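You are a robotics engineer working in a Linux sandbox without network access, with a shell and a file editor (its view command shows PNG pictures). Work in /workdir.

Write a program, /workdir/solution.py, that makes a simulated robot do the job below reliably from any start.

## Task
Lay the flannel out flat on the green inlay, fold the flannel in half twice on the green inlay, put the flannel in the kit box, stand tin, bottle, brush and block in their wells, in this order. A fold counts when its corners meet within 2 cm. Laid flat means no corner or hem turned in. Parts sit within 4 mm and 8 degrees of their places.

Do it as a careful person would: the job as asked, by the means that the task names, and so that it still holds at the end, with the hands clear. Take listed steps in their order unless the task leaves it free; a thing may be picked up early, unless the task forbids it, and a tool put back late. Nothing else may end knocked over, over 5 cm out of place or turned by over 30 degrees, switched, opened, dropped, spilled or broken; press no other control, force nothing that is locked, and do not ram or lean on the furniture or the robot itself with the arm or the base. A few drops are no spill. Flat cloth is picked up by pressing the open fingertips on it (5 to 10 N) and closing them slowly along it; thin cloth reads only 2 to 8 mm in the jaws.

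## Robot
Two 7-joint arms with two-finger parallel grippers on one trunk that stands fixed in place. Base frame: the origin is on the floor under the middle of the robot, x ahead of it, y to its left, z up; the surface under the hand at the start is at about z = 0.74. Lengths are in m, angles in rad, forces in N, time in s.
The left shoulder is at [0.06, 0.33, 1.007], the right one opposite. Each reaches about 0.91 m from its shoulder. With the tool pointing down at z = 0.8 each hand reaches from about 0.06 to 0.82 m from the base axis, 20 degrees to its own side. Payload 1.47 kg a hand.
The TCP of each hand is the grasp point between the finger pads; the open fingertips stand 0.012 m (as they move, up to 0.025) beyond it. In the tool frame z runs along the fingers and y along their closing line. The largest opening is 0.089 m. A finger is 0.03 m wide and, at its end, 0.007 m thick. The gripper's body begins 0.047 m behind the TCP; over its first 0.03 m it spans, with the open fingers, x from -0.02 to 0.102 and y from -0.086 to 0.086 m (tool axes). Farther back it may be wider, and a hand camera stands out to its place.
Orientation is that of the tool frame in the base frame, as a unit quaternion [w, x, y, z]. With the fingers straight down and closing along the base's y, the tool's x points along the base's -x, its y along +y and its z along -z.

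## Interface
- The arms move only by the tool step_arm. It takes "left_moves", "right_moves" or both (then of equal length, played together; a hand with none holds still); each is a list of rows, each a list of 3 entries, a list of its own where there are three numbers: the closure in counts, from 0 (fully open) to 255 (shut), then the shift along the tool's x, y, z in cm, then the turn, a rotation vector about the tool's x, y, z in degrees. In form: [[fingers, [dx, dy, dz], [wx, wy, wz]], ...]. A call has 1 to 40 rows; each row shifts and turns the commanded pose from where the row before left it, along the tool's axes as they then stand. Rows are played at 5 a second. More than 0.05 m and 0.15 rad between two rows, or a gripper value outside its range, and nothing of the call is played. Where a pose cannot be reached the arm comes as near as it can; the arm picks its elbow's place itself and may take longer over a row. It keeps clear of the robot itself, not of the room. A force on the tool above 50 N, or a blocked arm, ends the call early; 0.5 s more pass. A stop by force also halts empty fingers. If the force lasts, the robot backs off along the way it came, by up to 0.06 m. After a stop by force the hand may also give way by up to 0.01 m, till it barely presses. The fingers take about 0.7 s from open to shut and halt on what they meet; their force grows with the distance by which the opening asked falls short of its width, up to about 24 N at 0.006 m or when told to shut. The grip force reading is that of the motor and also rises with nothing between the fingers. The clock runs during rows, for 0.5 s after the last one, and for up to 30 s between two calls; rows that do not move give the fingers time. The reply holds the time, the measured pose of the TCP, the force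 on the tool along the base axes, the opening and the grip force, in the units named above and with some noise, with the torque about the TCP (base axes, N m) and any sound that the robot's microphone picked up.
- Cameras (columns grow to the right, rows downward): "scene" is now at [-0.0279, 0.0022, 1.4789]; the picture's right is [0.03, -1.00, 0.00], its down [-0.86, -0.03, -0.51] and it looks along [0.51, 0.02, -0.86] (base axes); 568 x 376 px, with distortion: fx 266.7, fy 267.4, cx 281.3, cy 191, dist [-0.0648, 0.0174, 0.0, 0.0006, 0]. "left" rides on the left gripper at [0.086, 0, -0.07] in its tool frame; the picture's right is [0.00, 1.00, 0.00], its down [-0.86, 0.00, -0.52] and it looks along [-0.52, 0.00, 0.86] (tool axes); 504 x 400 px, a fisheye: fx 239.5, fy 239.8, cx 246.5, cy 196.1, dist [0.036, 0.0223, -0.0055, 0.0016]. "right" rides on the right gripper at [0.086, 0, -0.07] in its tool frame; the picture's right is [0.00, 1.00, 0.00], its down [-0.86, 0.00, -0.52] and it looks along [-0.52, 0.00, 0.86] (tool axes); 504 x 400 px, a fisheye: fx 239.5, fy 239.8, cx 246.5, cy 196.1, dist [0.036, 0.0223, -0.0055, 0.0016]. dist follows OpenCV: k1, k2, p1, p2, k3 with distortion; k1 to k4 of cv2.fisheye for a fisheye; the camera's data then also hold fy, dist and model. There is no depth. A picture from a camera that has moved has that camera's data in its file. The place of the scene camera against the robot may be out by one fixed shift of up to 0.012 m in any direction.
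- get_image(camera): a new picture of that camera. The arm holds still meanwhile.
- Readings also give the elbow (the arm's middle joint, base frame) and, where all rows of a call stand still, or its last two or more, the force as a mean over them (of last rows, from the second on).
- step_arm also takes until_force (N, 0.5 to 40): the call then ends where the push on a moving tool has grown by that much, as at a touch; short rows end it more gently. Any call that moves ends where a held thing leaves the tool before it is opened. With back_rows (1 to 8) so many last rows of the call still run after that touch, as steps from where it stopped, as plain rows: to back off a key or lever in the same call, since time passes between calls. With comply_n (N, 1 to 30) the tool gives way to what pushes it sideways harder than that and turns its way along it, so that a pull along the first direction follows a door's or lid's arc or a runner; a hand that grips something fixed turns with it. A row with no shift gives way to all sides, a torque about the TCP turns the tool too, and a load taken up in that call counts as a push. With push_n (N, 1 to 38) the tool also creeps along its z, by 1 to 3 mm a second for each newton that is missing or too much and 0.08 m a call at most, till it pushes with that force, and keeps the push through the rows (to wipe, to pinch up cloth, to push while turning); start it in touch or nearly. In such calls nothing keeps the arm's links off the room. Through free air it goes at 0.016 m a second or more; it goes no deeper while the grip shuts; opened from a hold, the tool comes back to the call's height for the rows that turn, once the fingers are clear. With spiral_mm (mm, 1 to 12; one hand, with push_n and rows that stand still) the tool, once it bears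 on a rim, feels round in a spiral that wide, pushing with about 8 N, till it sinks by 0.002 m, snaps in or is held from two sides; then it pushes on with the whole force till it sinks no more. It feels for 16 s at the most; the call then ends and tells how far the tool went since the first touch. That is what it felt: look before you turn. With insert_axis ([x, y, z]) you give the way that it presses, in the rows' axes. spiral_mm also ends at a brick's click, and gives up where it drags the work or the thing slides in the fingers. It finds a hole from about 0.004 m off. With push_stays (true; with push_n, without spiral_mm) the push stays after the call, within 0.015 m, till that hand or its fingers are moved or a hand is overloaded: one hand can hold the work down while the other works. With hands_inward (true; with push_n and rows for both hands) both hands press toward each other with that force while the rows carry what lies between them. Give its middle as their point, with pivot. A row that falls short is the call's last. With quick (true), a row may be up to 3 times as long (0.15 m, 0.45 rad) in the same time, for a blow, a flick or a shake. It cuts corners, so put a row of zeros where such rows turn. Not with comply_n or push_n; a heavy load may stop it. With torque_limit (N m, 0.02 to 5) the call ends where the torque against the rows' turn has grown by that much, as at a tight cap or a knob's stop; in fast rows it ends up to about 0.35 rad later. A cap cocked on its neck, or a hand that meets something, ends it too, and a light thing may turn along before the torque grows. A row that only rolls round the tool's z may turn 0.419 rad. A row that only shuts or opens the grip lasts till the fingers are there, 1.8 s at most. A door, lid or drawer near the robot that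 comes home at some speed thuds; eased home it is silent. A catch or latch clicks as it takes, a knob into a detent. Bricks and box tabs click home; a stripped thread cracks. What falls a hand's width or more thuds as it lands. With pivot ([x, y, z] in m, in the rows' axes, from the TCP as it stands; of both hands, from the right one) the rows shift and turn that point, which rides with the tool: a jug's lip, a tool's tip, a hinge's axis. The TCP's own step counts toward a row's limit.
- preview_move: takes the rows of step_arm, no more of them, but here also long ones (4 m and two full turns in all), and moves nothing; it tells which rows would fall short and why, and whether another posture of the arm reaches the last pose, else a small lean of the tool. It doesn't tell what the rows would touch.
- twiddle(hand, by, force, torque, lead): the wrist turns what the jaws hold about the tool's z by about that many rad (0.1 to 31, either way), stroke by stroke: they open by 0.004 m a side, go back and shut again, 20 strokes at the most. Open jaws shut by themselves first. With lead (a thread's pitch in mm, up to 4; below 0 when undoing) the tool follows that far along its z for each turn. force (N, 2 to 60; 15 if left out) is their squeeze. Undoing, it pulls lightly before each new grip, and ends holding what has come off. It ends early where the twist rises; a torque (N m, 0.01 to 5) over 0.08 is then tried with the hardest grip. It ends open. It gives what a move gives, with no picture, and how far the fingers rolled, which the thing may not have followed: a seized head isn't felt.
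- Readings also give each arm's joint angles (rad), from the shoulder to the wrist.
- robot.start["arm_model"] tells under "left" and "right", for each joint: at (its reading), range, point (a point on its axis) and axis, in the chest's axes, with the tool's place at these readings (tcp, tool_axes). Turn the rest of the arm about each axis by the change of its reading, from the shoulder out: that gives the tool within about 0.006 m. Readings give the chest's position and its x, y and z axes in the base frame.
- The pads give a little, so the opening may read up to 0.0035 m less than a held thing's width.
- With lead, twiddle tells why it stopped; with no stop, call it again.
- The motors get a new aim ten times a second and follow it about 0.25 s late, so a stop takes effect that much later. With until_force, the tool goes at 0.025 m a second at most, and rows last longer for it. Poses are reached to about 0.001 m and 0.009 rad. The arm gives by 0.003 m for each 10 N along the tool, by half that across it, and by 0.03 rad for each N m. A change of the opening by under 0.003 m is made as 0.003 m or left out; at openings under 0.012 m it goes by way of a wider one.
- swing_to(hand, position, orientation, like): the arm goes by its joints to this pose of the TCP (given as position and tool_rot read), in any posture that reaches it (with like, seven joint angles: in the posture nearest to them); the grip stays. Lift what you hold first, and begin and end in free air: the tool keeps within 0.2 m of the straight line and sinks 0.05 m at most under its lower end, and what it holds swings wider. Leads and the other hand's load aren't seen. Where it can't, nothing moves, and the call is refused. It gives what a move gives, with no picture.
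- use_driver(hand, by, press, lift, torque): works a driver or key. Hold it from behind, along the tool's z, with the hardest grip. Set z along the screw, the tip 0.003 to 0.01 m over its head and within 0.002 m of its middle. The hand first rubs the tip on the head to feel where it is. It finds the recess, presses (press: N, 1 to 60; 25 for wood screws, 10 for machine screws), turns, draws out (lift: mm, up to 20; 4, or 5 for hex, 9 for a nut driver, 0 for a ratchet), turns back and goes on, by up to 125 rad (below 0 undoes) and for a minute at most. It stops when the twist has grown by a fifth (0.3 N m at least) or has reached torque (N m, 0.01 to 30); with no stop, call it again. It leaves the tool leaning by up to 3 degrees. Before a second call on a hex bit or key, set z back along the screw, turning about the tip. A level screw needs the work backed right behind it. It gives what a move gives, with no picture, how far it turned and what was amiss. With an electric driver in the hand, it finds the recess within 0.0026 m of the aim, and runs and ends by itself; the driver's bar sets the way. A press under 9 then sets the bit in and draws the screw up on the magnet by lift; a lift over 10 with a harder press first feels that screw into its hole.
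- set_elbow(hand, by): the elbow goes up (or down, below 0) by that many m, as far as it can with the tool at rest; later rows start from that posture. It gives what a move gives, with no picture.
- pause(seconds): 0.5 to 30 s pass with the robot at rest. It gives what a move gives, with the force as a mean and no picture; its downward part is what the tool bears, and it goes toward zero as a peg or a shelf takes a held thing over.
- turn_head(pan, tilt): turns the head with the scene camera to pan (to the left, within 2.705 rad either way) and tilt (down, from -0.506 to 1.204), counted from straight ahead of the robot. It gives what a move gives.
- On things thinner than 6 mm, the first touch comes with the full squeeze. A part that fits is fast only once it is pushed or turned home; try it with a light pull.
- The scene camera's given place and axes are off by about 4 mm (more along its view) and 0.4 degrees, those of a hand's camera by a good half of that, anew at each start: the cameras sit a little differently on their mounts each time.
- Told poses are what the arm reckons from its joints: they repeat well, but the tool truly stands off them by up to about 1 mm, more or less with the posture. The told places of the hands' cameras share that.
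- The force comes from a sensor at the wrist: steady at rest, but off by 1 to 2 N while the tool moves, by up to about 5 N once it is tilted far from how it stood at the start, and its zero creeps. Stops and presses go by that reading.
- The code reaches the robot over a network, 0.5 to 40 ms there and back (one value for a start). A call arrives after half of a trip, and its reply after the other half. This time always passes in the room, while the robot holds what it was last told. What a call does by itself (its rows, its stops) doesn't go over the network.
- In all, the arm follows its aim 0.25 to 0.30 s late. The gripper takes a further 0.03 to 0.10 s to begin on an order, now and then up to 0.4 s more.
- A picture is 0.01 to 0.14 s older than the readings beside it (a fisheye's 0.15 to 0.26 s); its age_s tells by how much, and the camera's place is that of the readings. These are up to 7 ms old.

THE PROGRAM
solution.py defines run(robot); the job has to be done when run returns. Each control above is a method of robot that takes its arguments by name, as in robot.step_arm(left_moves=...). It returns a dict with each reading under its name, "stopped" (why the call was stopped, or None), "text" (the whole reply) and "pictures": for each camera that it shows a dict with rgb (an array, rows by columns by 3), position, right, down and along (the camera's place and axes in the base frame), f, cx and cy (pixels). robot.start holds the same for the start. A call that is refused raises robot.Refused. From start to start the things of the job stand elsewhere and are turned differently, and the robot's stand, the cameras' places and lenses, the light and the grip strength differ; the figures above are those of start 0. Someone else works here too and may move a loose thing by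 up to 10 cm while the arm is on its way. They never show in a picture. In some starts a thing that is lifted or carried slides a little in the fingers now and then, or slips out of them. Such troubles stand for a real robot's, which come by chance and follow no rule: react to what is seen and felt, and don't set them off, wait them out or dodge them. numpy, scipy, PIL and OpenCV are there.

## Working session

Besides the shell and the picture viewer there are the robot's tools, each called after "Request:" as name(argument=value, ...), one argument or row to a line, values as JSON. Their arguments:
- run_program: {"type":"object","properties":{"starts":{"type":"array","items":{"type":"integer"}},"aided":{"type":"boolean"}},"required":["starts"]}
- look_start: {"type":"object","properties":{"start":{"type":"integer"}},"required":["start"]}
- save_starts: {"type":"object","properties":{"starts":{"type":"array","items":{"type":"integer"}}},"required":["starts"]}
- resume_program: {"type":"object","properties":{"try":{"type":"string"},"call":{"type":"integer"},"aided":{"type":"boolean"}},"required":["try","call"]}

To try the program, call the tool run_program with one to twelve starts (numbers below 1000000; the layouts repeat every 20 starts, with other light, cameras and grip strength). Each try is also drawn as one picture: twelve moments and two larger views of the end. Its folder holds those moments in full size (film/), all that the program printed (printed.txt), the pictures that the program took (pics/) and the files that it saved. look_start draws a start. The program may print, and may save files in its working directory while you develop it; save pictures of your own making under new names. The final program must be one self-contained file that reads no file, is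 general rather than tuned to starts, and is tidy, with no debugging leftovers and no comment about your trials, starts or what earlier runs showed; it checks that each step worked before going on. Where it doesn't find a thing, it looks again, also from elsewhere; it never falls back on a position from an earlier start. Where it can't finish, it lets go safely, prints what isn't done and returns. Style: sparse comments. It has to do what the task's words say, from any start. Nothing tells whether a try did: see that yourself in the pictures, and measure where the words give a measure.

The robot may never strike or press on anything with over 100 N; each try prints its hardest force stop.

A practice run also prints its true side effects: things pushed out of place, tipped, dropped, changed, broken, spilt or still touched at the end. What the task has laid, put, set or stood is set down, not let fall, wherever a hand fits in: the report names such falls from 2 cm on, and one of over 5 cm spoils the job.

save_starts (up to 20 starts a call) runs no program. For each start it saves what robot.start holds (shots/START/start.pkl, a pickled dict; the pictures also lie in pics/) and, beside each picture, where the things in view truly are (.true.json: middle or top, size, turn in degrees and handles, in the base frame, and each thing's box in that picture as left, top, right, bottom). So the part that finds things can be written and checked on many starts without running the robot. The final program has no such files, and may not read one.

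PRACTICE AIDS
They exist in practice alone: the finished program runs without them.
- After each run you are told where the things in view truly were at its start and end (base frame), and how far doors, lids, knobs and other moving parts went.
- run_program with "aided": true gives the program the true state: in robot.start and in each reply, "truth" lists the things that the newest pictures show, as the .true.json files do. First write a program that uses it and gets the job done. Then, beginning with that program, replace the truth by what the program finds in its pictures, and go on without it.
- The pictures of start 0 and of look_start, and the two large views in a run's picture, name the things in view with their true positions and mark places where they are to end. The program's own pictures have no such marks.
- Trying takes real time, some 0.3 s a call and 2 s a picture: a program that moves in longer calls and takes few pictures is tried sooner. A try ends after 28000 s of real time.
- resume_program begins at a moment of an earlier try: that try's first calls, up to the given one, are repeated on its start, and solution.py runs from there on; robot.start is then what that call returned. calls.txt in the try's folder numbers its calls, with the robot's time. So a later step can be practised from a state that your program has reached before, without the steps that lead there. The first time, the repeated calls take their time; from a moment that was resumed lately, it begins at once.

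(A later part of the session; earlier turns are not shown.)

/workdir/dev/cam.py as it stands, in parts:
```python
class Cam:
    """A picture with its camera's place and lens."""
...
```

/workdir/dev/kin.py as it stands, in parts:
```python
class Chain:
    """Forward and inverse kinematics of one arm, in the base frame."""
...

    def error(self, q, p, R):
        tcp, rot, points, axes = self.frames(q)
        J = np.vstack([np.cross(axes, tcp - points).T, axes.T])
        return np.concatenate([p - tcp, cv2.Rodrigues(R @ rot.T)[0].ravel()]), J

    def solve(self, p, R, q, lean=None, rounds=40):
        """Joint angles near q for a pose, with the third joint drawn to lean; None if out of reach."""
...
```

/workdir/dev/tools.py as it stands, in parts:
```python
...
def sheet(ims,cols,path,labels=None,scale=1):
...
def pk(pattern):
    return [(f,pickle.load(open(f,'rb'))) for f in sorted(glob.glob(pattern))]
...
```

View /tmp/a.png

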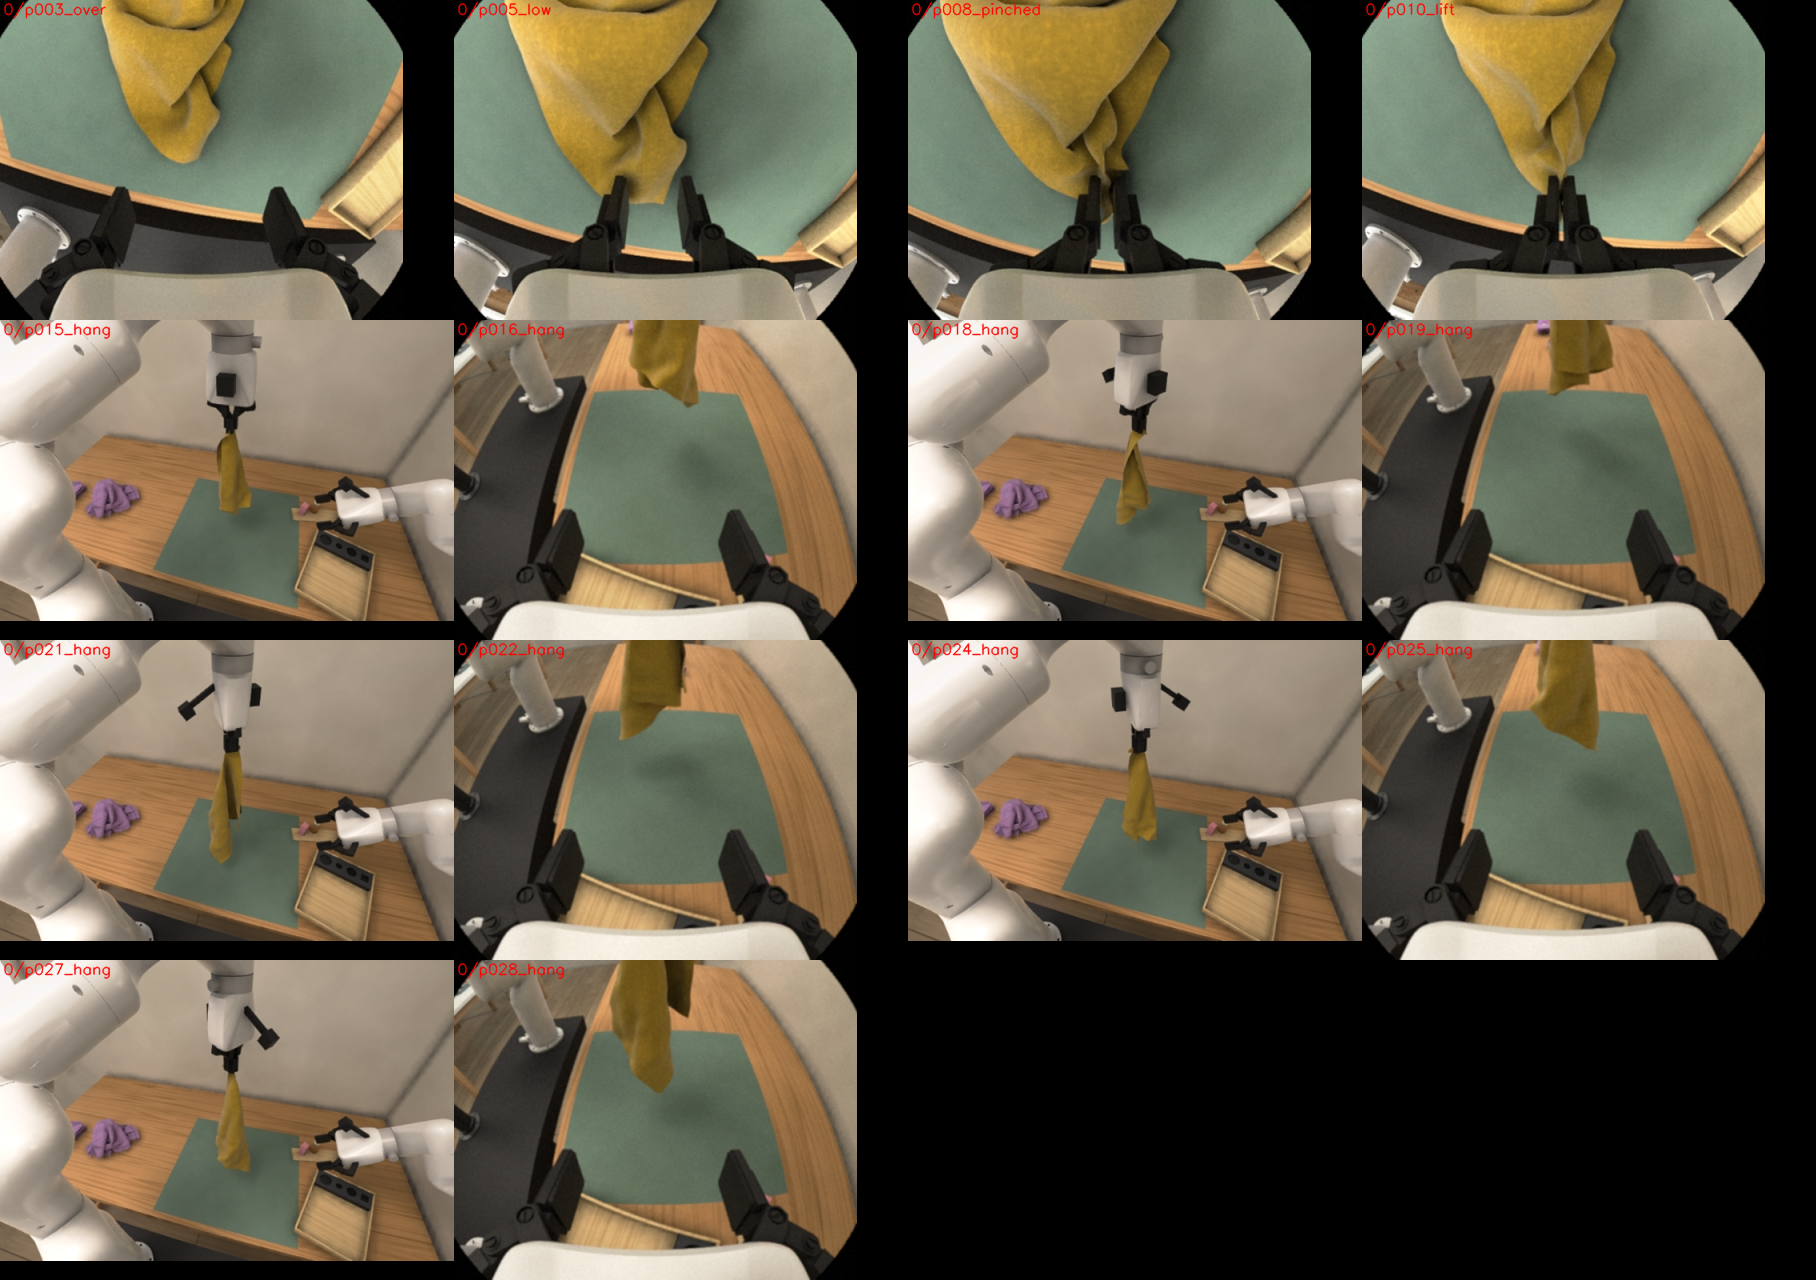

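```bash
cd /workdir; mkdir -p src; cp dev/cam.py src/10_cam.py; cp dev/kin.py src/20_kin.py
cat > src/00_head.py <<'EOF'
import cv2
import numpy as np
from scipy import ndimage, optimize
from scipy.spatial.transform import Rotation

HANDS = ('left', 'right')
UP = np.array([0.0, 0.0, 1.0])


class Trouble(Exception):
    """A step could not be done."""


def unit(v):
    v = np.asarray(v, float)
    return v / (np.linalg.norm(v) + 1e-12)


def norm(v):
    return float(np.linalg.norm(v))


def wrap(deg, period=360.0):
    return (deg + period / 2) % period - period / 2


def bearing(v):
    return float(np.degrees(np.arctan2(v[1], v[0])))


def toward(deg):
    return np.array([np.cos(np.radians(deg)), np.sin(np.radians(deg))])


def across(v):
    return np.array([-v[1], v[0]], float)


def at(xy, z):
    return np.array([xy[0], xy[1], z], float)


def turn(rotvec):
    return cv2.Rodrigues(np.asarray(rotvec, float))[0]


def turn_of(R):
    return Rotation.from_matrix(R).as_rotvec()


def aim(heading, lean=(0.0, 0.0)):
    """Tool axes with the camera side toward a heading and the fingers leaning off the plumb line (degrees)."""
    tilt = turn(np.radians([lean[1], -lean[0], 0.0]))
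    return tilt @ turn(UP * np.radians(heading)) @ np.diag([1.0, -1.0, -1.0])


def aim_of(R):
    z = R[:, 2]
    lean = unit(z[:2]) * np.degrees(np.arctan2(norm(z[:2]), -z[2]))
    return bearing(turn(np.radians([-lean[1], lean[0], 0.0])) @ R[:, 0]), lean


EOF
cat > src/30_rig.py <<'EOF'
OPENINGS = [0.0, 0.0056, 0.0121, 0.0187, 0.0328, 0.0468, 0.068, 0.0887]
COUNTS = [255, 240, 220, 200, 160, 120, 60, 0]


def counts(width):
    return int(round(np.interp(width, OPENINGS, COUNTS)))


class Rig:
    """The two arms and the cameras, commanded in the base frame."""

    def __init__(self, robot):
        self.robot = robot
        self.now = robot.start
        chest = np.array(self.now['chest position'], float)
        self.chain = {h: Chain(self.now['arm_model'][h], chest, self.now['chest axes']) for h in HANDS}
        self.opening = {h: self.width(h) if self.width(h) > 0.009 else 0.0 for h in HANDS}

    def call(self, name, **args):
        reply = getattr(self.robot, name)(**args)
        if 'left_position' in reply:
            self.now = reply
        return reply

    def look(self, camera):
        return Cam(self.call('get_image', camera=camera)['pictures'][camera])

    def place(self, hand):
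        return np.array(self.now[hand + '_position'], float)

    def axes(self, hand):
        w, x, y, z = self.now[hand + '_tool_rot']
        return Rotation.from_quat([x, y, z, w]).as_matrix()

    def joints(self, hand):
        return np.array(self.now[hand + '_joint angles'], float)

    def width(self, hand):
        return float(self.now[hand + '_gripper_width'])

    def force(self, hand):
        return np.array(self.now.get(hand + '_mean force', self.now[hand + '_force']), float)

    def azimuth(self, hand, p):
        return bearing(p[:2] - self.chain[hand].point[0][:2])

    def posture(self, hand, p, R):
        """Joint angles for a pose with the elbow upright; None if out of reach."""
        chain = self.chain[hand]
        side = chain.axis[0][2]
        az = self.azimuth(hand, p - 0.15 * R[:, 2])
        roll = np.radians(wrap(aim_of(R)[0] - az))
        q = chain.solve(p, R, [side * np.radians(az), 0.2, 0, 1.9, 0, 1.0, -side * roll], lean=0.0)
        if q is None:
            return None
        q[[4, 6]] = wrap(q[[4, 6]], 2 * np.pi)
        return q if chain.allows(q) else None

    def swing(self, hand, p, R):
        q = self.posture(hand, p, R)
        if q is None:
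            return False
        x, y, z, w = Rotation.from_matrix(R).as_quat()
        try:
            reply = self.call('swing_to', hand=hand, position=[float(v) for v in p],
                              orientation=[w, x, y, z], like=q.tolist())
        except self.robot.Refused:
            return False
        return not reply['stopped']

    def route(self, ways, step, rate):
        """Rows' poses through each hand's waypoints (place, axes[, opening]); None keeps the value."""
        state = {h: (self.place(h), self.axes(h), self.opening[h]) for h in ways}
        poses = {h: [] for h in ways}
        for stage in zip(*ways.values()):
            legs, rows = {}, 1
            for hand, point in zip(ways, stage):
                p0, R0, w0 = state[hand]
                p1, R1, w1 = [old if new is None else new for new, old in zip((*point, None), state[hand])]
                (h0, l0), (h1, l1) = aim_of(R0), aim_of(R1)
                a0, a1 = self.azimuth(hand, p0), self.azimuth(hand, p1)
                spin = wrap(h1 - h0)
                if max(norm(l0), norm(l1)) < 40 and abs(spin) > 12:
                    spin = a1 + wrap(h1 - a1) - a0 - wrap(h0 - a0)  # never through the wrist's end stop
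                swept = np.radians(np.hypot(spin, norm(l1 - l0)))
                rows = max(rows, int(np.ceil(norm(p1 - p0) / step)), int(np.ceil(swept / rate)))
                legs[hand] = (p0, p1 - p0, h0, spin, l0, l1 - l0, w0, w1 - w0)
                state[hand] = (np.asarray(p1, float), R1, w1)
            for hand, (p0, dp, h0, dh, l0, dl, w0, dw) in legs.items():
                poses[hand] += [(p0 + u * dp, aim(h0 + u * dh, l0 + u * dl), w0 + u * dw)
                                for u in np.arange(1, rows + 1) / rows]
        return poses

    def play(self, poses, **options):
        rows = {}
        for hand, path in poses.items():
            p, R = self.place(hand), self.axes(hand)
            rows[hand] = []
            for q, S, width in path:
                rows[hand].append([counts(width), np.round(R.T @ (q - p) * 100, 4).tolist(),
                                   np.round(np.degrees(turn_of(R.T @ S)), 4).tolist()])
                p, R = q, S
        for i in range(0, max(map(len, rows.values())), 40):
            reply = self.call('step_arm', **{h + '_moves': r[i:i + 40] for h, r in rows.items()}, **options)
            for hand, path in poses.items():
                self.opening[hand] = path[min(i + 39, len(path) - 1)][2]
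            if reply['stopped']:
                return reply['stopped']
        return None

    def move(self, ways, step=0.045, rate=0.12, rest=0, **options):
        poses = self.route(ways, step, rate)
        return self.play({h: path + path[-1:] * rest for h, path in poses.items()}, **options)

    def grip(self, widths, rows=1, rest=0, **options):
        moves = {}
        for hand, width in widths.items():
            ramp = list(np.linspace(self.opening[hand], width, rows + 1)[1:]) + [width] * rest
            moves[hand + '_moves'] = [[counts(w), [0, 0, 0], [0, 0, 0]] for w in ramp]
            self.opening[hand] = width
        return self.call('step_arm', **moves, **options)['stopped']


EOF
python3 - <<'EOF'
s=open('/workdir/src/20_kin.py').read()
s=s.replace("    def error(self","    def allows(self, q, margin=0.04):\n        return bool(np.all(q > self.lo + margin) and np.all(q < self.hi - margin) and q[3] > 0.55)\n\n    def error(self")
open('/workdir/src/20_kin.py','w').write(s.rstrip()+'\n\n\n')
s=open('/workdir/src/10_cam.py').read()
open('/workdir/src/10_cam.py','w').write(s.rstrip()+'\n\n\n')
EOF
python3 - <<'EOF'
import pickle
sig={}
for i in range(20):
    d=pickle.load(open(f'/workdir/shots/{i}/start.pkl','rb')); sig[i]=d['left_position']+d['right_position']
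open('/workdir/dev/harness.py','w').write('''
import time, pickle, os
LOG=open('log.txt','w')
def log(*a):
    print(*[np.round(x,3).tolist() if isinstance(x,np.ndarray) else (round(x,4) if isinstance(x,float) else x) for x in a],file=LOG,flush=True)
SIG=%r
def layout(robot):
    v=np.array(robot.start['left_position']+robot.start['right_position'])
    return min(SIG,key=lambda k:np.linalg.norm(v-SIG[k]))
STATE={'n':0,'truth':None,'tag':'','t0':time.time()}
_call=Rig.call
def call(self,name,**k):
    t=time.time(); STATE['n']+=1
    try: r=_call(self,name,**k)
    except self.robot.Refused as e:
        log('#',STATE['n'],name,'REFUSED',e); raise
    if r.get('truth'): STATE['truth']=r['truth']
    extra=[l for l in r['text'].split('head pan')[-1].split('\\n')[1:] if not l.startswith('stopped')] if 'head pan' in r['text'] else ''
    hs=[h for h in HANDS if h+'_moves' in k or k.get('hand')==h]
    log('#',STATE['n'],name,k.get('camera',''),'t=%%s'%%r.get('t'),'(%%.0f)'%%(time.time()-t),(r.get('stopped') or '')[:110],extra or '',
        *['%%s %%s F%%s w%%s/%%s'%%(h[0],r[h+'_position'],r[h+'_force'],r[h+'_gripper_width'],r[h+'_finger_force']) for h in hs if h+'_position' in r])
    if name=='get_image':
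        pickle.dump({'pic':r['pictures'][k['camera']],'cam':k['camera'],'truth':r.get('truth'),'last':{a:b for a,b in self.now.items() if a not in('pictures','arm_model')}},open('p%%03d_%%s.pkl'%%(STATE['n'],STATE['tag'] or k['camera']),'wb'))
    return r
Rig.call=call
def true(name,top=False):
    for x in STATE['truth'] or []:
        if x['name']==name and (name!='kit box' or ('top' in x)==top): return x
def corners(say=True):
    f=true('flannel')
    if f and say: log('   TRUE cloth',f['own_corners'],f['lies_open'],f['top_z'],{k:v for k,v in f.items() if k not in('own_corners','lies_open','top_z','name','corners','centre')})
    return f and np.array(f['own_corners'])
def snap(rig,cam,tag):
    STATE['tag']=tag; c=rig.look(cam); STATE['tag']=''; return c
'''%sig)
EOF
cat > dev/e4.py <<'EOF'
T=0.74
def pinch(rig,hands,push=7):
    for h in hands:
        p=rig.place(h); rig.move({h:[(at(p,T+0.005),None)]},step=0.008,until_force=3)
    rig.grip({h:0.0 for h in hands},rows=6,rest=1,push_n=push)
def run(robot):
    STATE['truth']=robot.start['truth']; L=layout(robot); rig=Rig(robot)
    W,INS,ROLL,REL={1:(0.03,0.018,0,0),2:(0.03,0.018,30,0),3:(0.022,0.013,0,1),7:(0.04,0.015,0,1),8:(0.03,0.010,30,1),9:(0.022,0.013,30,0)}[L]
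    log('variant',W,INS,ROLL,REL)
    C=corners(); mid=np.array(true('flannel')['centre']); G=np.array(true('green inlay')['top'])
    # corners one by one
    p={}
    for h,k in (('right',2),('left',3)):
        d=unit((mid-C[k])[:2]); p[h]=C[k][:2]+0.018*d
    d=unit((mid-C[2])[:2]); hr=bearing(d); hr=hr if abs(wrap(hr+90))<90 else hr+180
    d=unit((mid-C[3])[:2]); hl=bearing(d); hl=hl if abs(wrap(hl-90))<90 else hl+180
    rig.move({'left':[(at(p['left']+[0,0.1],0.95),aim(90),0.03),(at(p['left'],0.80),aim(hl))],'right':[(at(p['right'],0.95),aim(-30),0.03),(at(p['right'],0.80),aim(hr))]})
    rig.move({h:[(at(p[h],0.775),None)] for h in HANDS})
    pinch(rig,HANDS); corners()
    y=G[1]+0.02; x0=G[0]-0.20
    s=0.11
    rig.move({'left':[(at(p['left'],0.85),None),(at([x0,y+s],1.11),aim(90))],'right':[(at(p['right'],0.85),None),(at([x0,y-s],1.11),aim(-90))]},step=0.035); corners()
    snap(rig,'scene','hang')
    rig.move({'left':[(at([x0,y+0.16],1.11),None)],'right':[(at([x0,y-0.16],1.11),None)]},step=0.005,until_force=2.5); corners()
    snap(rig,'scene','taut')
    s=(rig.place('left')[1]-rig.place('right')[1])/2-0.005
    way=[(x0-0.02,1.05),(x0+0.10,0.93),(x0+0.22,0.82),(x0+0.31,0.772)]
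    rig.move({h:[(at([x,y+s*sg],z),None) for x,z in way] for h,sg in (('left',1),('right',-1))},step=0.03); corners()
    rig.grip({h:0.03 for h in HANDS},rows=3)
    rig.move({h:[(rig.place(h)+[0.02,0.01*sg,0.03],None),(rig.place(h)+[0,0.1*sg,0.2],None)] for h,sg in (('left',1),('right',-1))}); C=corners()
    snap(rig,'scene','flat')
    # fold 1
    o=np.argsort(-C[:,0]); far=sorted(o[:2],key=lambda k:-C[k,1]); near=sorted(o[2:],key=lambda k:-C[k,1])
    def fold(src,dst,heads,tag):
        e=unit(src[1]-src[0]); d=unit((dst[0]+dst[1]-src[0]-src[1])); D=norm(dst[0]+dst[1]-src[0]-src[1])/2
        a=[src[0]+0.018*e+INS*d,src[1]-0.018*e+INS*d]; b=[dst[0]+0.018*e+0.012*d*-1,dst[1]-0.018*e-0.012*d]
        hd=[bearing(e) if abs(wrap(bearing(e)-x))<90 else bearing(e)+180 for x in heads]
        rig.move({h:[(at(a[i],0.85),aim(hd[i]),W),(at(a[i],0.775),None)] for i,h in enumerate(HANDS)})
        snap(rig,'left',tag+'pre')
        pinch(rig,HANDS); corners(); snap(rig,'left',tag+'pinch')
        us=np.linspace(0,1,9)[1:]
        rig.move({h:[(at(a[i]+(b[i]-a[i])*(1-np.cos(np.pi*u))/2,0.767+0.008*u+D*0.36*np.sin(np.pi*u)),aim(hd[i],-d*ROLL*u)) for u in us] for i,h in enumerate(HANDS)},step=0.03); corners()
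        snap(rig,'left',tag+'over')
        if REL:
            rig.move({h:[(rig.place(h)+at(d*0.005,-0.004),None,0.012),(rig.place(h)+at(d*0.02,-0.002),None,0.025)] for h in HANDS},step=0.008)
        else: rig.grip({h:0.03 for h in HANDS},rows=3)
        corners()
        rig.move({h:[(rig.place(h)+at(d*0.01,0.04),None),(rig.place(h)+at(d*0.01,0.12),aim(hd[i]))] for i,h in enumerate(HANDS)})
        snap(rig,'left',tag+'done')
        rig.move({h:[(at([G[0]-0.05,G[1]+0.2*sg],1.0),aim(90*sg))] for h,sg in (('left',1),('right',-1))})
        snap(rig,'scene',tag+'done'); return corners()
    C=fold([C[k][:2] for k in far],[C[k][:2] for k in near],(90,-90),'f1')
    a=(C[far[0]]+C[near[0]])[:2]/2; b=(C[far[1]]+C[near[1]])[:2]/2; n=across(unit(a-b))*-0.148
    C=fold([a+n,a],[b+n,b],(0,180),'f2')
EOF
cat > mk.sh <<'EOF'
#!/bin/sh
cd /workdir; cat src/*.py dev/harness.py "$@" > solution.py; python3 -m py_compile solution.py; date
EOF
chmod +x mk.sh; ./mk.sh dev/e4.py
```

```text
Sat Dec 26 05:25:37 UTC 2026
```

Request:
run_program(
  starts=[1,2,3,7,8,9],
  aided=true,
)

```text
start 1: the program ran to its end; ended at 115 s after 44 calls; force stops 0; side effects: none; picture: runs/005_start1/film.png
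truly, at the start (base frame, m): flannel middle [0.405, 0.153, 0.754], its own corners [[0.519, 0.179, 0.741], [0.415, 0.157, 0.741], [0.26, 0.087, 0.741], [0.404, 0.235, 0.741]], 26% lying open; green inlay top [0.47, 0.15, 0.74], turned -90.0 degrees; kit box top [0.419, -0.174, 0.746], turned 92.0 degrees; kit box middle [0.386, -0.175, 0.755], turned 92.0 degrees; polish tin middle [0.634, -0.228, 0.763], turned 42.0 degrees; cleaner bottle middle [0.584, -0.308, 0.782], turned 58.0 degrees; round brush middle [0.615, -0.119, 0.773], turned -27.0 degrees; buffing block middle [0.632, -0.071, 0.776], turned 8.0 degrees; small goods board middle [0.606, -0.189, 0.743], turned -88.0 degrees
truly, at the end (base frame, m): flannel middle [0.423, 0.064, 0.751], its own corners [[0.38, 0.104, 0.74], [0.415, 0.104, 0.741], [0.608, 0.012, 0.744], [0.385, 0.092, 0.758]], 27% lying open; green inlay top [0.47, 0.15, 0.74], turned -90.0 degrees; kit box top [0.419, -0.174, 0.746], turned 92.0 degrees; kit box middle [0.386, -0.175, 0.755], turned 92.0 degrees; polish tin middle [0.634, -0.228, 0.763], turned 42.0 degrees; cleaner bottle middle [0.584, -0.308, 0.782], turned 58.0 degrees; round brush middle [0.615, -0.119, 0.773], turned -27.0 degrees; buffing block middle [0.632, -0.071, 0.776], turned 8.0 degrees; small goods board middle [0.606, -0.189, 0.743], turned -88.0 degrees; purple t-shirt middle [0.463, 0.73, 0.772], its own corners (two of the hem, then the upper outer ends) [[0.384, 0.725, 0.741], [0.456, 0.734, 0.741], [0.512, 0.631, 0.741], [0.408, 0.806, 0.741]], the middle of its top edge [0.547, 0.707, 0.745], 20% lying open

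start 2: the program ran to its end; ended at 102 s after 42 calls; force stops 0; side effects: none; picture: runs/005_start2/film.png
truly, at the start (base frame, m): flannel middle [0.479, -0.01, 0.754], its own corners [[0.618, -0.016, 0.742], [0.493, -0.021, 0.741], [0.353, -0.102, 0.741], [0.458, 0.07, 0.741]], 28% lying open; green inlay top [0.52, 0.05, 0.74], turned -90.0 degrees; kit box top [0.391, -0.314, 0.746], turned -89.0 degrees; kit box middle [0.424, -0.314, 0.755], turned -89.0 degrees; polish tin middle [0.621, -0.355, 0.763], turned -112.0 degrees; cleaner bottle middle [0.616, -0.471, 0.751], turned -3.0 degrees; round brush middle [0.646, -0.253, 0.773], turned -109.0 degrees; buffing block middle [0.586, -0.203, 0.767], turned 92.0 degrees; small goods board middle [0.64, -0.31, 0.743], turned -90.0 degrees
truly, at the end (base frame, m): flannel middle [0.39, 0.217, 0.754], its own corners [[0.356, 0.232, 0.741], [0.276, 0.189, 0.742], [0.445, 0.228, 0.741], [0.469, 0.208, 0.777]], 26% lying open; green inlay top [0.52, 0.05, 0.74], turned -90.0 degrees; kit box top [0.391, -0.314, 0.746], turned -89.0 degrees; kit box middle [0.424, -0.314, 0.755], turned -89.0 degrees; polish tin middle [0.621, -0.355, 0.763], turned -112.0 degrees; cleaner bottle middle [0.616, -0.471, 0.751], turned -3.0 degrees; round brush middle [0.646, -0.253, 0.773], turned -109.0 degrees; buffing block middle [0.586, -0.203, 0.767], turned 92.0 degrees; small goods board middle [0.64, -0.31, 0.743], turned -90.0 degrees

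start 3: the program ran to its end; ended at 85 s after 42 calls; force stops 0; side effects: none; picture: runs/005_start3/film.png
truly, at the start (base frame, m): flannel middle [0.432, 0.085, 0.758], its own corners [[0.535, 0.14, 0.748], [0.467, 0.081, 0.74], [0.329, -0.033, 0.741], [0.382, 0.193, 0.741]], 28% lying open; green inlay top [0.47, 0.15, 0.74], turned -90.0 degrees; kit box top [0.366, -0.334, 0.746], turned -25.0 degrees; kit box middle [0.38, -0.304, 0.755], turned -25.0 degrees; polish tin middle [0.608, -0.277, 0.763], turned -91.0 degrees; cleaner bottle middle [0.577, -0.347, 0.782], turned 173.0 degrees; round brush middle [0.608, -0.205, 0.773], turned -91.0 degrees; buffing block middle [0.597, -0.08, 0.77], turned -178.0 degrees; small goods board middle [0.608, -0.241, 0.743], turned -91.0 degrees
truly, at the end (base frame, m): flannel middle [0.411, 0.299, 0.748], its own corners [[0.36, 0.292, 0.743], [0.349, 0.281, 0.74], [0.308, 0.325, 0.749], [0.547, 0.346, 0.741]], 29% lying open; green inlay top [0.47, 0.15, 0.74], turned -90.0 degrees; kit box top [0.366, -0.334, 0.746], turned -25.0 degrees; kit box middle [0.38, -0.304, 0.755], turned -25.0 degrees; polish tin middle [0.608, -0.277, 0.763], turned -91.0 degrees; cleaner bottle middle [0.577, -0.347, 0.782], turned 173.0 degrees; round brush middle [0.608, -0.205, 0.773], turned -91.0 degrees; buffing block middle [0.597, -0.08, 0.77], turned -178.0 degrees; small goods board middle [0.608, -0.241, 0.743], turned -91.0 degrees

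start 7: the program ran to its end; ended at 105 s after 41 calls; force stops 1, the hardest at 55 N; side effects: none; picture: runs/005_start7/film.png
truly, at the start (base frame, m): flannel middle [0.433, 0.14, 0.756], its own corners [[0.543, 0.164, 0.741], [0.435, 0.138, 0.741], [0.283, 0.102, 0.741], [0.439, 0.207, 0.741]], 25% lying open; green inlay top [0.47, 0.15, 0.74], turned -90.0 degrees; kit box top [0.402, -0.146, 0.746], turned 175.0 degrees; kit box middle [0.4, -0.179, 0.755], turned 175.0 degrees; polish tin middle [0.594, -0.255, 0.763], turned -42.0 degrees; cleaner bottle middle [0.598, -0.379, 0.751], turned -172.0 degrees; round brush middle [0.594, -0.171, 0.773], turned -83.0 degrees; buffing block middle [0.576, -0.051, 0.752], turned 109.0 degrees; small goods board middle [0.598, -0.207, 0.743], turned -83.0 degrees
truly, at the end (base frame, m): flannel middle [0.417, 0.274, 0.75], its own corners [[0.357, 0.413, 0.741], [0.405, 0.173, 0.742], [0.412, 0.155, 0.763], [0.361, 0.404, 0.76]], 26% lying open; green inlay top [0.47, 0.15, 0.74], turned -90.0 degrees; kit box top [0.402, -0.146, 0.746], turned 175.0 degrees; kit box middle [0.4, -0.179, 0.755], turned 175.0 degrees; polish tin middle [0.594, -0.255, 0.763], turned -42.0 degrees; cleaner bottle middle [0.598, -0.379, 0.751], turned -172.0 degrees; round brush middle [0.594, -0.171, 0.773], turned -83.0 degrees; buffing block middle [0.576, -0.051, 0.752], turned 109.0 degrees; small goods board middle [0.598, -0.207, 0.743], turned -83.0 degrees

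start 8: the program ran to its end; ended at 101 s after 41 calls; force stops 1, the hardest at 56 N; side effects: none; picture: runs/005_start8/film.png
truly, at the start (base frame, m): flannel middle [0.505, 0.189, 0.755], its own corners [[0.61, 0.185, 0.741], [0.507, 0.177, 0.741], [0.357, 0.114, 0.741], [0.549, 0.271, 0.741]], 30% lying open; green inlay top [0.52, 0.2, 0.74], turned -90.0 degrees; kit box top [0.423, -0.146, 0.746], turned -177.0 degrees; kit box middle [0.425, -0.179, 0.755], turned -177.0 degrees; polish tin middle [0.626, -0.235, 0.763], turned 130.0 degrees; cleaner bottle middle [0.721, -0.258, 0.751], turned -88.0 degrees; round brush middle [0.633, -0.134, 0.773], turned -20.0 degrees; buffing block middle [0.63, -0.048, 0.776], turned 11.0 degrees; small goods board middle [0.644, -0.16, 0.743], turned -88.0 degrees
truly, at the end (base frame, m): flannel middle [0.456, 0.347, 0.751], its own corners [[0.418, 0.376, 0.741], [0.399, 0.29, 0.743], [0.427, 0.393, 0.741], [0.645, 0.386, 0.745]], 43% lying open; green inlay top [0.52, 0.2, 0.74], turned -90.0 degrees; kit box top [0.423, -0.146, 0.746], turned -177.0 degrees; kit box middle [0.425, -0.179, 0.755], turned -177.0 degrees; polish tin middle [0.626, -0.235, 0.763], turned 130.0 degrees; cleaner bottle middle [0.721, -0.258, 0.751], turned -88.0 degrees; round brush middle [0.633, -0.134, 0.773], turned -20.0 degrees; buffing block middle [0.63, -0.048, 0.776], turned 11.0 degrees; small goods board middle [0.644, -0.16, 0.743], turned -88.0 degrees; purple t-shirt middle [0.513, 0.78, 0.772], its own corners (two of the hem, then the upper outer ends) [[0.434, 0.775, 0.741], [0.506, 0.784, 0.741], [0.562, 0.681, 0.741], [0.458, 0.856, 0.741]], the middle of its top edge [0.597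, 0.757, 0.745], 20% lying open

start 9: the program ran to its end; ended at 102 s after 43 calls; force stops 0; side effects: care cloth is still touched; picture: runs/005_start9/film.png
truly, at the start (base frame, m): flannel middle [0.455, 0.167, 0.756], its own corners [[0.557, 0.209, 0.741], [0.467, 0.186, 0.741], [0.318, 0.086, 0.741], [0.462, 0.243, 0.741]], 29% lying open; green inlay top [0.52, 0.2, 0.74], turned -90.0 degrees; kit box top [0.442, -0.126, 0.746], turned -167.0 degrees; kit box middle [0.449, -0.158, 0.755], turned -167.0 degrees; polish tin middle [0.657, -0.292, 0.762], turned 2.0 degrees; cleaner bottle middle [0.714, -0.059, 0.751], turned 91.0 degrees; round brush middle [0.669, -0.108, 0.773], turned -78.0 degrees; buffing block middle [0.64, -0.06, 0.776], turned -90.0 degrees; small goods board middle [0.64, -0.16, 0.743], turned -90.0 degrees
truly, at the end (base frame, m): flannel middle [0.45, 0.1, 0.755], its own corners [[0.396, 0.033, 0.741], [0.381, 0.137, 0.765], [0.5, 0.013, 0.741], [0.43, 0.206, 0.756]], 23% lying open; green inlay top [0.52, 0.2, 0.74], turned -90.0 degrees; kit box top [0.442, -0.126, 0.746], turned -167.0 degrees; kit box middle [0.449, -0.158, 0.755], turned -167.0 degrees; round brush middle [0.669, -0.108, 0.773], turned -78.0 degrees; buffing block middle [0.64, -0.06, 0.776], turned -90.0 degrees; small goods board middle [0.64, -0.16, 0.743], turned -90.0 degrees
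```

```bash
cd /workdir; cat runs/005_start1/log.txt | cut -c1-260; python3 -c "
exec(open('dev/tools.py').read())
ims=[];lb=[]
for s in (1,2,3,7,8,9):
    L=pk(f'runs/005_start{s}/p*.pkl'); L=[(f,d) for f,d in L if d['cam']=='scene']
    ims+=[d['pic']['rgb'][30:290,90:430,::-1] for f,d in L]+[np.zeros((9,9,3),np.uint8)]*(5-len(L)); lb+=[f[14:-4] for f,d in L]+['']*(5-len(L))
sheet(ims,5,'/tmp/a.png',lb)"
```

```text
variant 0.03 0.018 0 0
   TRUE cloth [[0.519, 0.179, 0.741], [0.415, 0.157, 0.741], [0.26, 0.087, 0.741], [0.404, 0.235, 0.741]] 0.26 0.782 {}
# 1 step_arm  t=9.2 (11)   l [0.4042, 0.3173, 0.9494] F[0.2, -0.1, -0.3] w0.0292/0.0 r [0.2765, 0.0936, 0.9485] F[0.1, -0.3, 0.3] w0.032/0.1
# 2 step_arm  t=16.7 (8)   l [0.4047, 0.2152, 0.7983] F[-0.1, 0.1, 0.1] w0.0292/0.1 r [0.2765, 0.0944, 0.7984] F[0.2, -0.5, 0.2] w0.032/0.0
# 3 step_arm  t=17.5 (3)   l [0.4044, 0.2175, 0.7754] F[0.2, -0.1, -0.3] w0.0292/0.0 r [0.2754, 0.0939, 0.7748] F[0.1, -0.1, -0.3] w0.032/0.0
# 4 step_arm  t=18.7 (5) stopped in row 3 (left hand): the force on the tool changed by as much as was asked; the commanded pose now li  l [0.4041, 0.2175, 0.7661] F[-0.4, 0.1, 0.4] w0.0292/0.3
# 5 step_arm  t=20.0 (5) stopped in row 3 (right hand): the force on the tool changed by as much as was asked; the commanded pose now l  r [0.2763, 0.0938, 0.7658] F[0.3, -0.2, 1.2] w0.0289/0.1
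# 6 step_arm  t=29.2 (34)   l [0.4053, 0.2176, 0.7658] F[-1.5, 1.2, 7.0] w0.002/0.8 r [0.2752, 0.0961, 0.7658] F[-0.9, 0.9, 6.8] w0.0085/14.9
   TRUE cloth [[0.519, 0.179, 0.741], [0.415, 0.157, 0.741], [0.257, 0.085, 0.744], [0.418, 0.233, 0.741]] 0.27 0.782 {}
# 7 step_arm  t=37.8 (49)   l [0.2884, 0.2729, 1.0721] F[-0.3, 0.1, -0.3] w0.0/22.8 r [0.2723, 0.063, 1.0679] F[0.1, 0.0, -0.2] w0.002/28.0
# 8 step_arm  t=39.5 (8)   l [0.27, 0.2817, 1.1083] F[0.1, 0.3, -0.1] w0.0/23.3 r [0.2715, 0.0586, 1.1039] F[0.2, 0.1, 0.1] w0.002/28.5
   TRUE cloth [[0.339, 0.031, 0.741], [0.319, 0.164, 0.84], [0.271, 0.034, 1.089], [0.274, 0.095, 0.811]] 0.12 1.099 {}
# 9 get_image scene t=None (1)  
# 10 step_arm  t=42.1 (11)   l [0.2703, 0.3296, 1.1103] F[0.0, 0.0, 0.0] w0.0/22.8 r [0.2696, 0.0093, 1.1099] F[0.1, 0.0, -0.3] w0.002/27.7
   TRUE cloth [[0.328, 0.04, 0.741], [0.328, 0.087, 0.842], [0.27, -0.015, 1.095], [0.267, 0.037, 0.816]] 0.09 1.105 {}
# 11 get_image scene t=None (1)  
# 12 step_arm  t=47.2 (29)   l [0.5783, 0.3268, 0.7707] F[-0.1, 0.0, -0.3] w0.0/22.4 r [0.5807, 0.0138, 0.7732] F[0.1, -0.2, 0.0] w0.002/27.9
   TRUE cloth [[0.37, 0.065, 0.741], [0.35, 0.121, 0.741], [0.581, -0.01, 0.759], [0.341, 0.045, 0.767]] 0.31 0.773 {}
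# 13 step_arm  t=49.8 (8)   l [0.5783, 0.3268, 0.7707] F[-0.1, -0.1, -0.3] w0.0299/0.1 r [0.5808, 0.0138, 0.7733] F[0.1, -0.1, 0.0] w0.0299/0.0
# 14 step_arm  t=51.7 (3)   l [0.5785, 0.4268, 0.9704] F[-0.5, 0.0, -0.4] w0.0299/0.1 r [0.581, -0.0874, 0.9733] F[0.1, -0.2, 0.3] w0.0299/0.1
   TRUE cloth [[0.37, 0.065, 0.741], [0.35, 0.121, 0.741], [0.601, -0.002, 0.753], [0.34, 0.045, 0.767]] 0.32 0.773 {}
# 15 get_image scene t=None (1)  
# 16 step_arm  t=60.3 (7)   l [0.3802, 0.0829, 0.8553] F[-0.3, -0.3, -0.1] w0.0299/0.0 r [0.5675, 0.0056, 0.8564] F[0.1, -0.2, 0.1] w0.0299/0.1
# 17 step_arm  t=61.8 (3)   l [0.3698, 0.0655, 0.7749] F[-0.2, -0.3, 0.1] w0.0299/0.0 r [0.5668, 0.0106, 0.776] F[0.2, -0.2, -0.1] w0.0299/0.1
# 18 get_image left t=None (1)  
# 19 step_arm  t=63.0 (5) stopped in row 3 (left hand): the force on the tool changed by as much as was asked; the commanded pose now li  l [0.3696, 0.0658, 0.7682] F[0.3, 0.3, 0.8] w0.0299/0.1
# 20 step_arm  t=64.3 (3) stopped in row 3 (right hand): the force on the tool changed by as much as was asked; the commanded pose now l  r [0.5667, 0.0101, 0.7667] F[0.1, -0.2, 0.8] w0.0299/0.1
# 21 step_arm  t=72.3 (26)   l [0.3711, 0.0643, 0.767] F[-0.4, 0.6, 6.8] w0.0041/2.2 r [0.5679, 0.0121, 0.7653] F[0.9, 0.9, 6.5] w0.0/22.6
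   TRUE cloth [[0.371, 0.065, 0.74], [0.358, 0.117, 0.742], [0.61, -0.007, 0.745], [0.34, 0.056, 0.746]] 0.29 0.771 {}
# 22 get_image left t=None (2)  
# 23 step_arm  t=74.7 (12)   l [0.3706, 0.0997, 0.8178] F[-10.7, 3.3, 1.9] w0.0024/27.9 r [0.4261, 0.0269, 0.8187] F[10.8, -2.8, -1.9] w0.0/22.5
   TRUE cloth [[0.375, 0.094, 0.742], [0.366, 0.145, 0.766], [0.586, 0.009, 0.747], [0.327, 0.1, 0.775]] 0.26 0.818 {}
# 24 get_image left t=None (1)  
# 25 step_arm  t=76.4 (6)   l [0.3706, 0.1002, 0.8176] F[-10.8, 4.0, 1.8] w0.0303/0.0 r [0.4258, 0.0268, 0.8185] F[11.0, -3.9, -1.8] w0.0299/0.1
   TRUE cloth [[0.375, 0.094, 0.741], [0.361, 0.157, 0.742], [0.587, 0.01, 0.746], [0.328, 0.106, 0.757]] 0.29 0.781 {}
# 26 step_arm  t=77.4 (2)   l [0.3606, 0.1056, 0.8835] F[-10.7, 5.9, -5.0] w0.0303/0.0 r [0.4158, 0.0311, 0.8831] F[9.9, -5.6, 5.4] w0.0299/0.0
# 27 get_image left t=None (2)  
# 28 step_arm  t=86.0 (9)   l [0.4215, 0.3363, 1.0001] F[-0.4, 0.0, -0.2] w0.0303/0.1 r [0.4125, -0.0414, 0.9927] F[0.1, 0.0, -0.1] w0.0299/0.0
# 29 step_arm  t=86.9 (2)   l [0.4242, 0.3472, 1.0049] F[0.1, 0.2, 0.0] w0.0303/0.0 r [0.4126, -0.0443, 0.9984] F[0.1, 0.1, -0.1] w0.0299/0.2
# 30 get_image scene t=None (1)  
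   TRUE cloth [[0.375, 0.094, 0.741], [0.361, 0.157, 0.742], [0.587, 0.01, 0.746], [0.328, 0.106, 0.757]] 0.29 0.781 {}
# 31 step_arm  t=95.5 (9)   l [0.4535, 0.2365, 0.8734] F[0.1, 0.2, 0.0] w0.0303/0.2 r [0.3967, 0.1025, 0.8719] F[0.0, -0.1, 0.0] w0.0299/0.1
# 32 step_arm  t=98.0 (5)   l [0.4592, 0.2178, 0.7757] F[-0.6, 0.3, -0.1] w0.0303/0.1 r [0.3935, 0.1284, 0.7745] F[-0.2, 0.1, 0.4] w0.0299/0.2
# 33 get_image left t=None (2)  
# 34 step_arm  t=99.3 (4) stopped in row 3 (left hand): the force on the tool changed by as much as was asked; the commanded pose now li  l [0.4593, 0.2172, 0.7648] F[0.1, -0.2, 0.5] w0.0303/0.0
# 35 step_arm  t=100.6 (5) stopped in row 3 (right hand): the force on the tool changed by as much as was asked; the commanded pose now l  r [0.3939, 0.1287, 0.7668] F[-0.1, 0.3, 1.3] w0.0299/0.1
# 36 step_arm  t=107.7 (32)   l [0.4599, 0.2174, 0.7642] F[-0.9, 1.0, 7.2] w0.0/0.7 r [0.3945, 0.129, 0.7664] F[0.2, -0.6, 7.2] w0.0024/2.4
   TRUE cloth [[0.372, 0.095, 0.74], [0.368, 0.157, 0.743], [0.585, 0.028, 0.746], [0.327, 0.106, 0.758]] 0.29 0.779 {}
# 37 get_image left t=None (2)  
# 38 step_arm  t=109.9 (12)   l [0.5248, 0.1682, 0.7729] F[-0.3, 0.3, -0.5] w0.0/0.9 r [0.4585, 0.0796, 0.7724] F[-0.7, 0.0, 3.6] w0.0017/28.2
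   TRUE cloth [[0.383, 0.103, 0.741], [0.418, 0.098, 0.745], [0.608, 0.008, 0.744], [0.394, 0.09, 0.756]] 0.27 0.781 {}
# 39 get_image left t=None (1)  
# 40 step_arm  t=111.7 (9)   l [0.5248, 0.1695, 0.7733] F[0.2, 0.0, 0.0] w0.0299/0.1 r [0.4582, 0.0786, 0.7706] F[0.2, 0.0, 0.5] w0.0299/0.0
   TRUE cloth [[0.38, 0.104, 0.74], [0.409, 0.105, 0.747], [0.608, 0.012, 0.745], [0.386, 0.093, 0.758]] 0.27 0.78 {}
# 41 step_arm  t=112.8 (5)   l [0.5335, 0.1634, 0.8934] F[0.2, 0.1, -0.6] w0.0299/0.1 r [0.4662, 0.0734, 0.8898] F[0.0, -0.1, -0.3] w0.0299/0.1
# 42 get_image left t=None (1)  
# 43 step_arm  t=114.8 (3)   l [0.4205, 0.3503, 1.0] F[-0.2, 0.0, -0.3] w0.0299/0.1 r [0.4236, -0.0413, 0.9925] F[-0.1, -0.1, 0.2] w0.0299/0.0
# 44 get_image scene t=None (1)  
   TRUE cloth [[0.38, 0.104, 0.74], [0.415, 0.104, 0.741], [0.608, 0.012, 0.744], [0.385, 0.092, 0.758]] 0.27 0.781 {}
```

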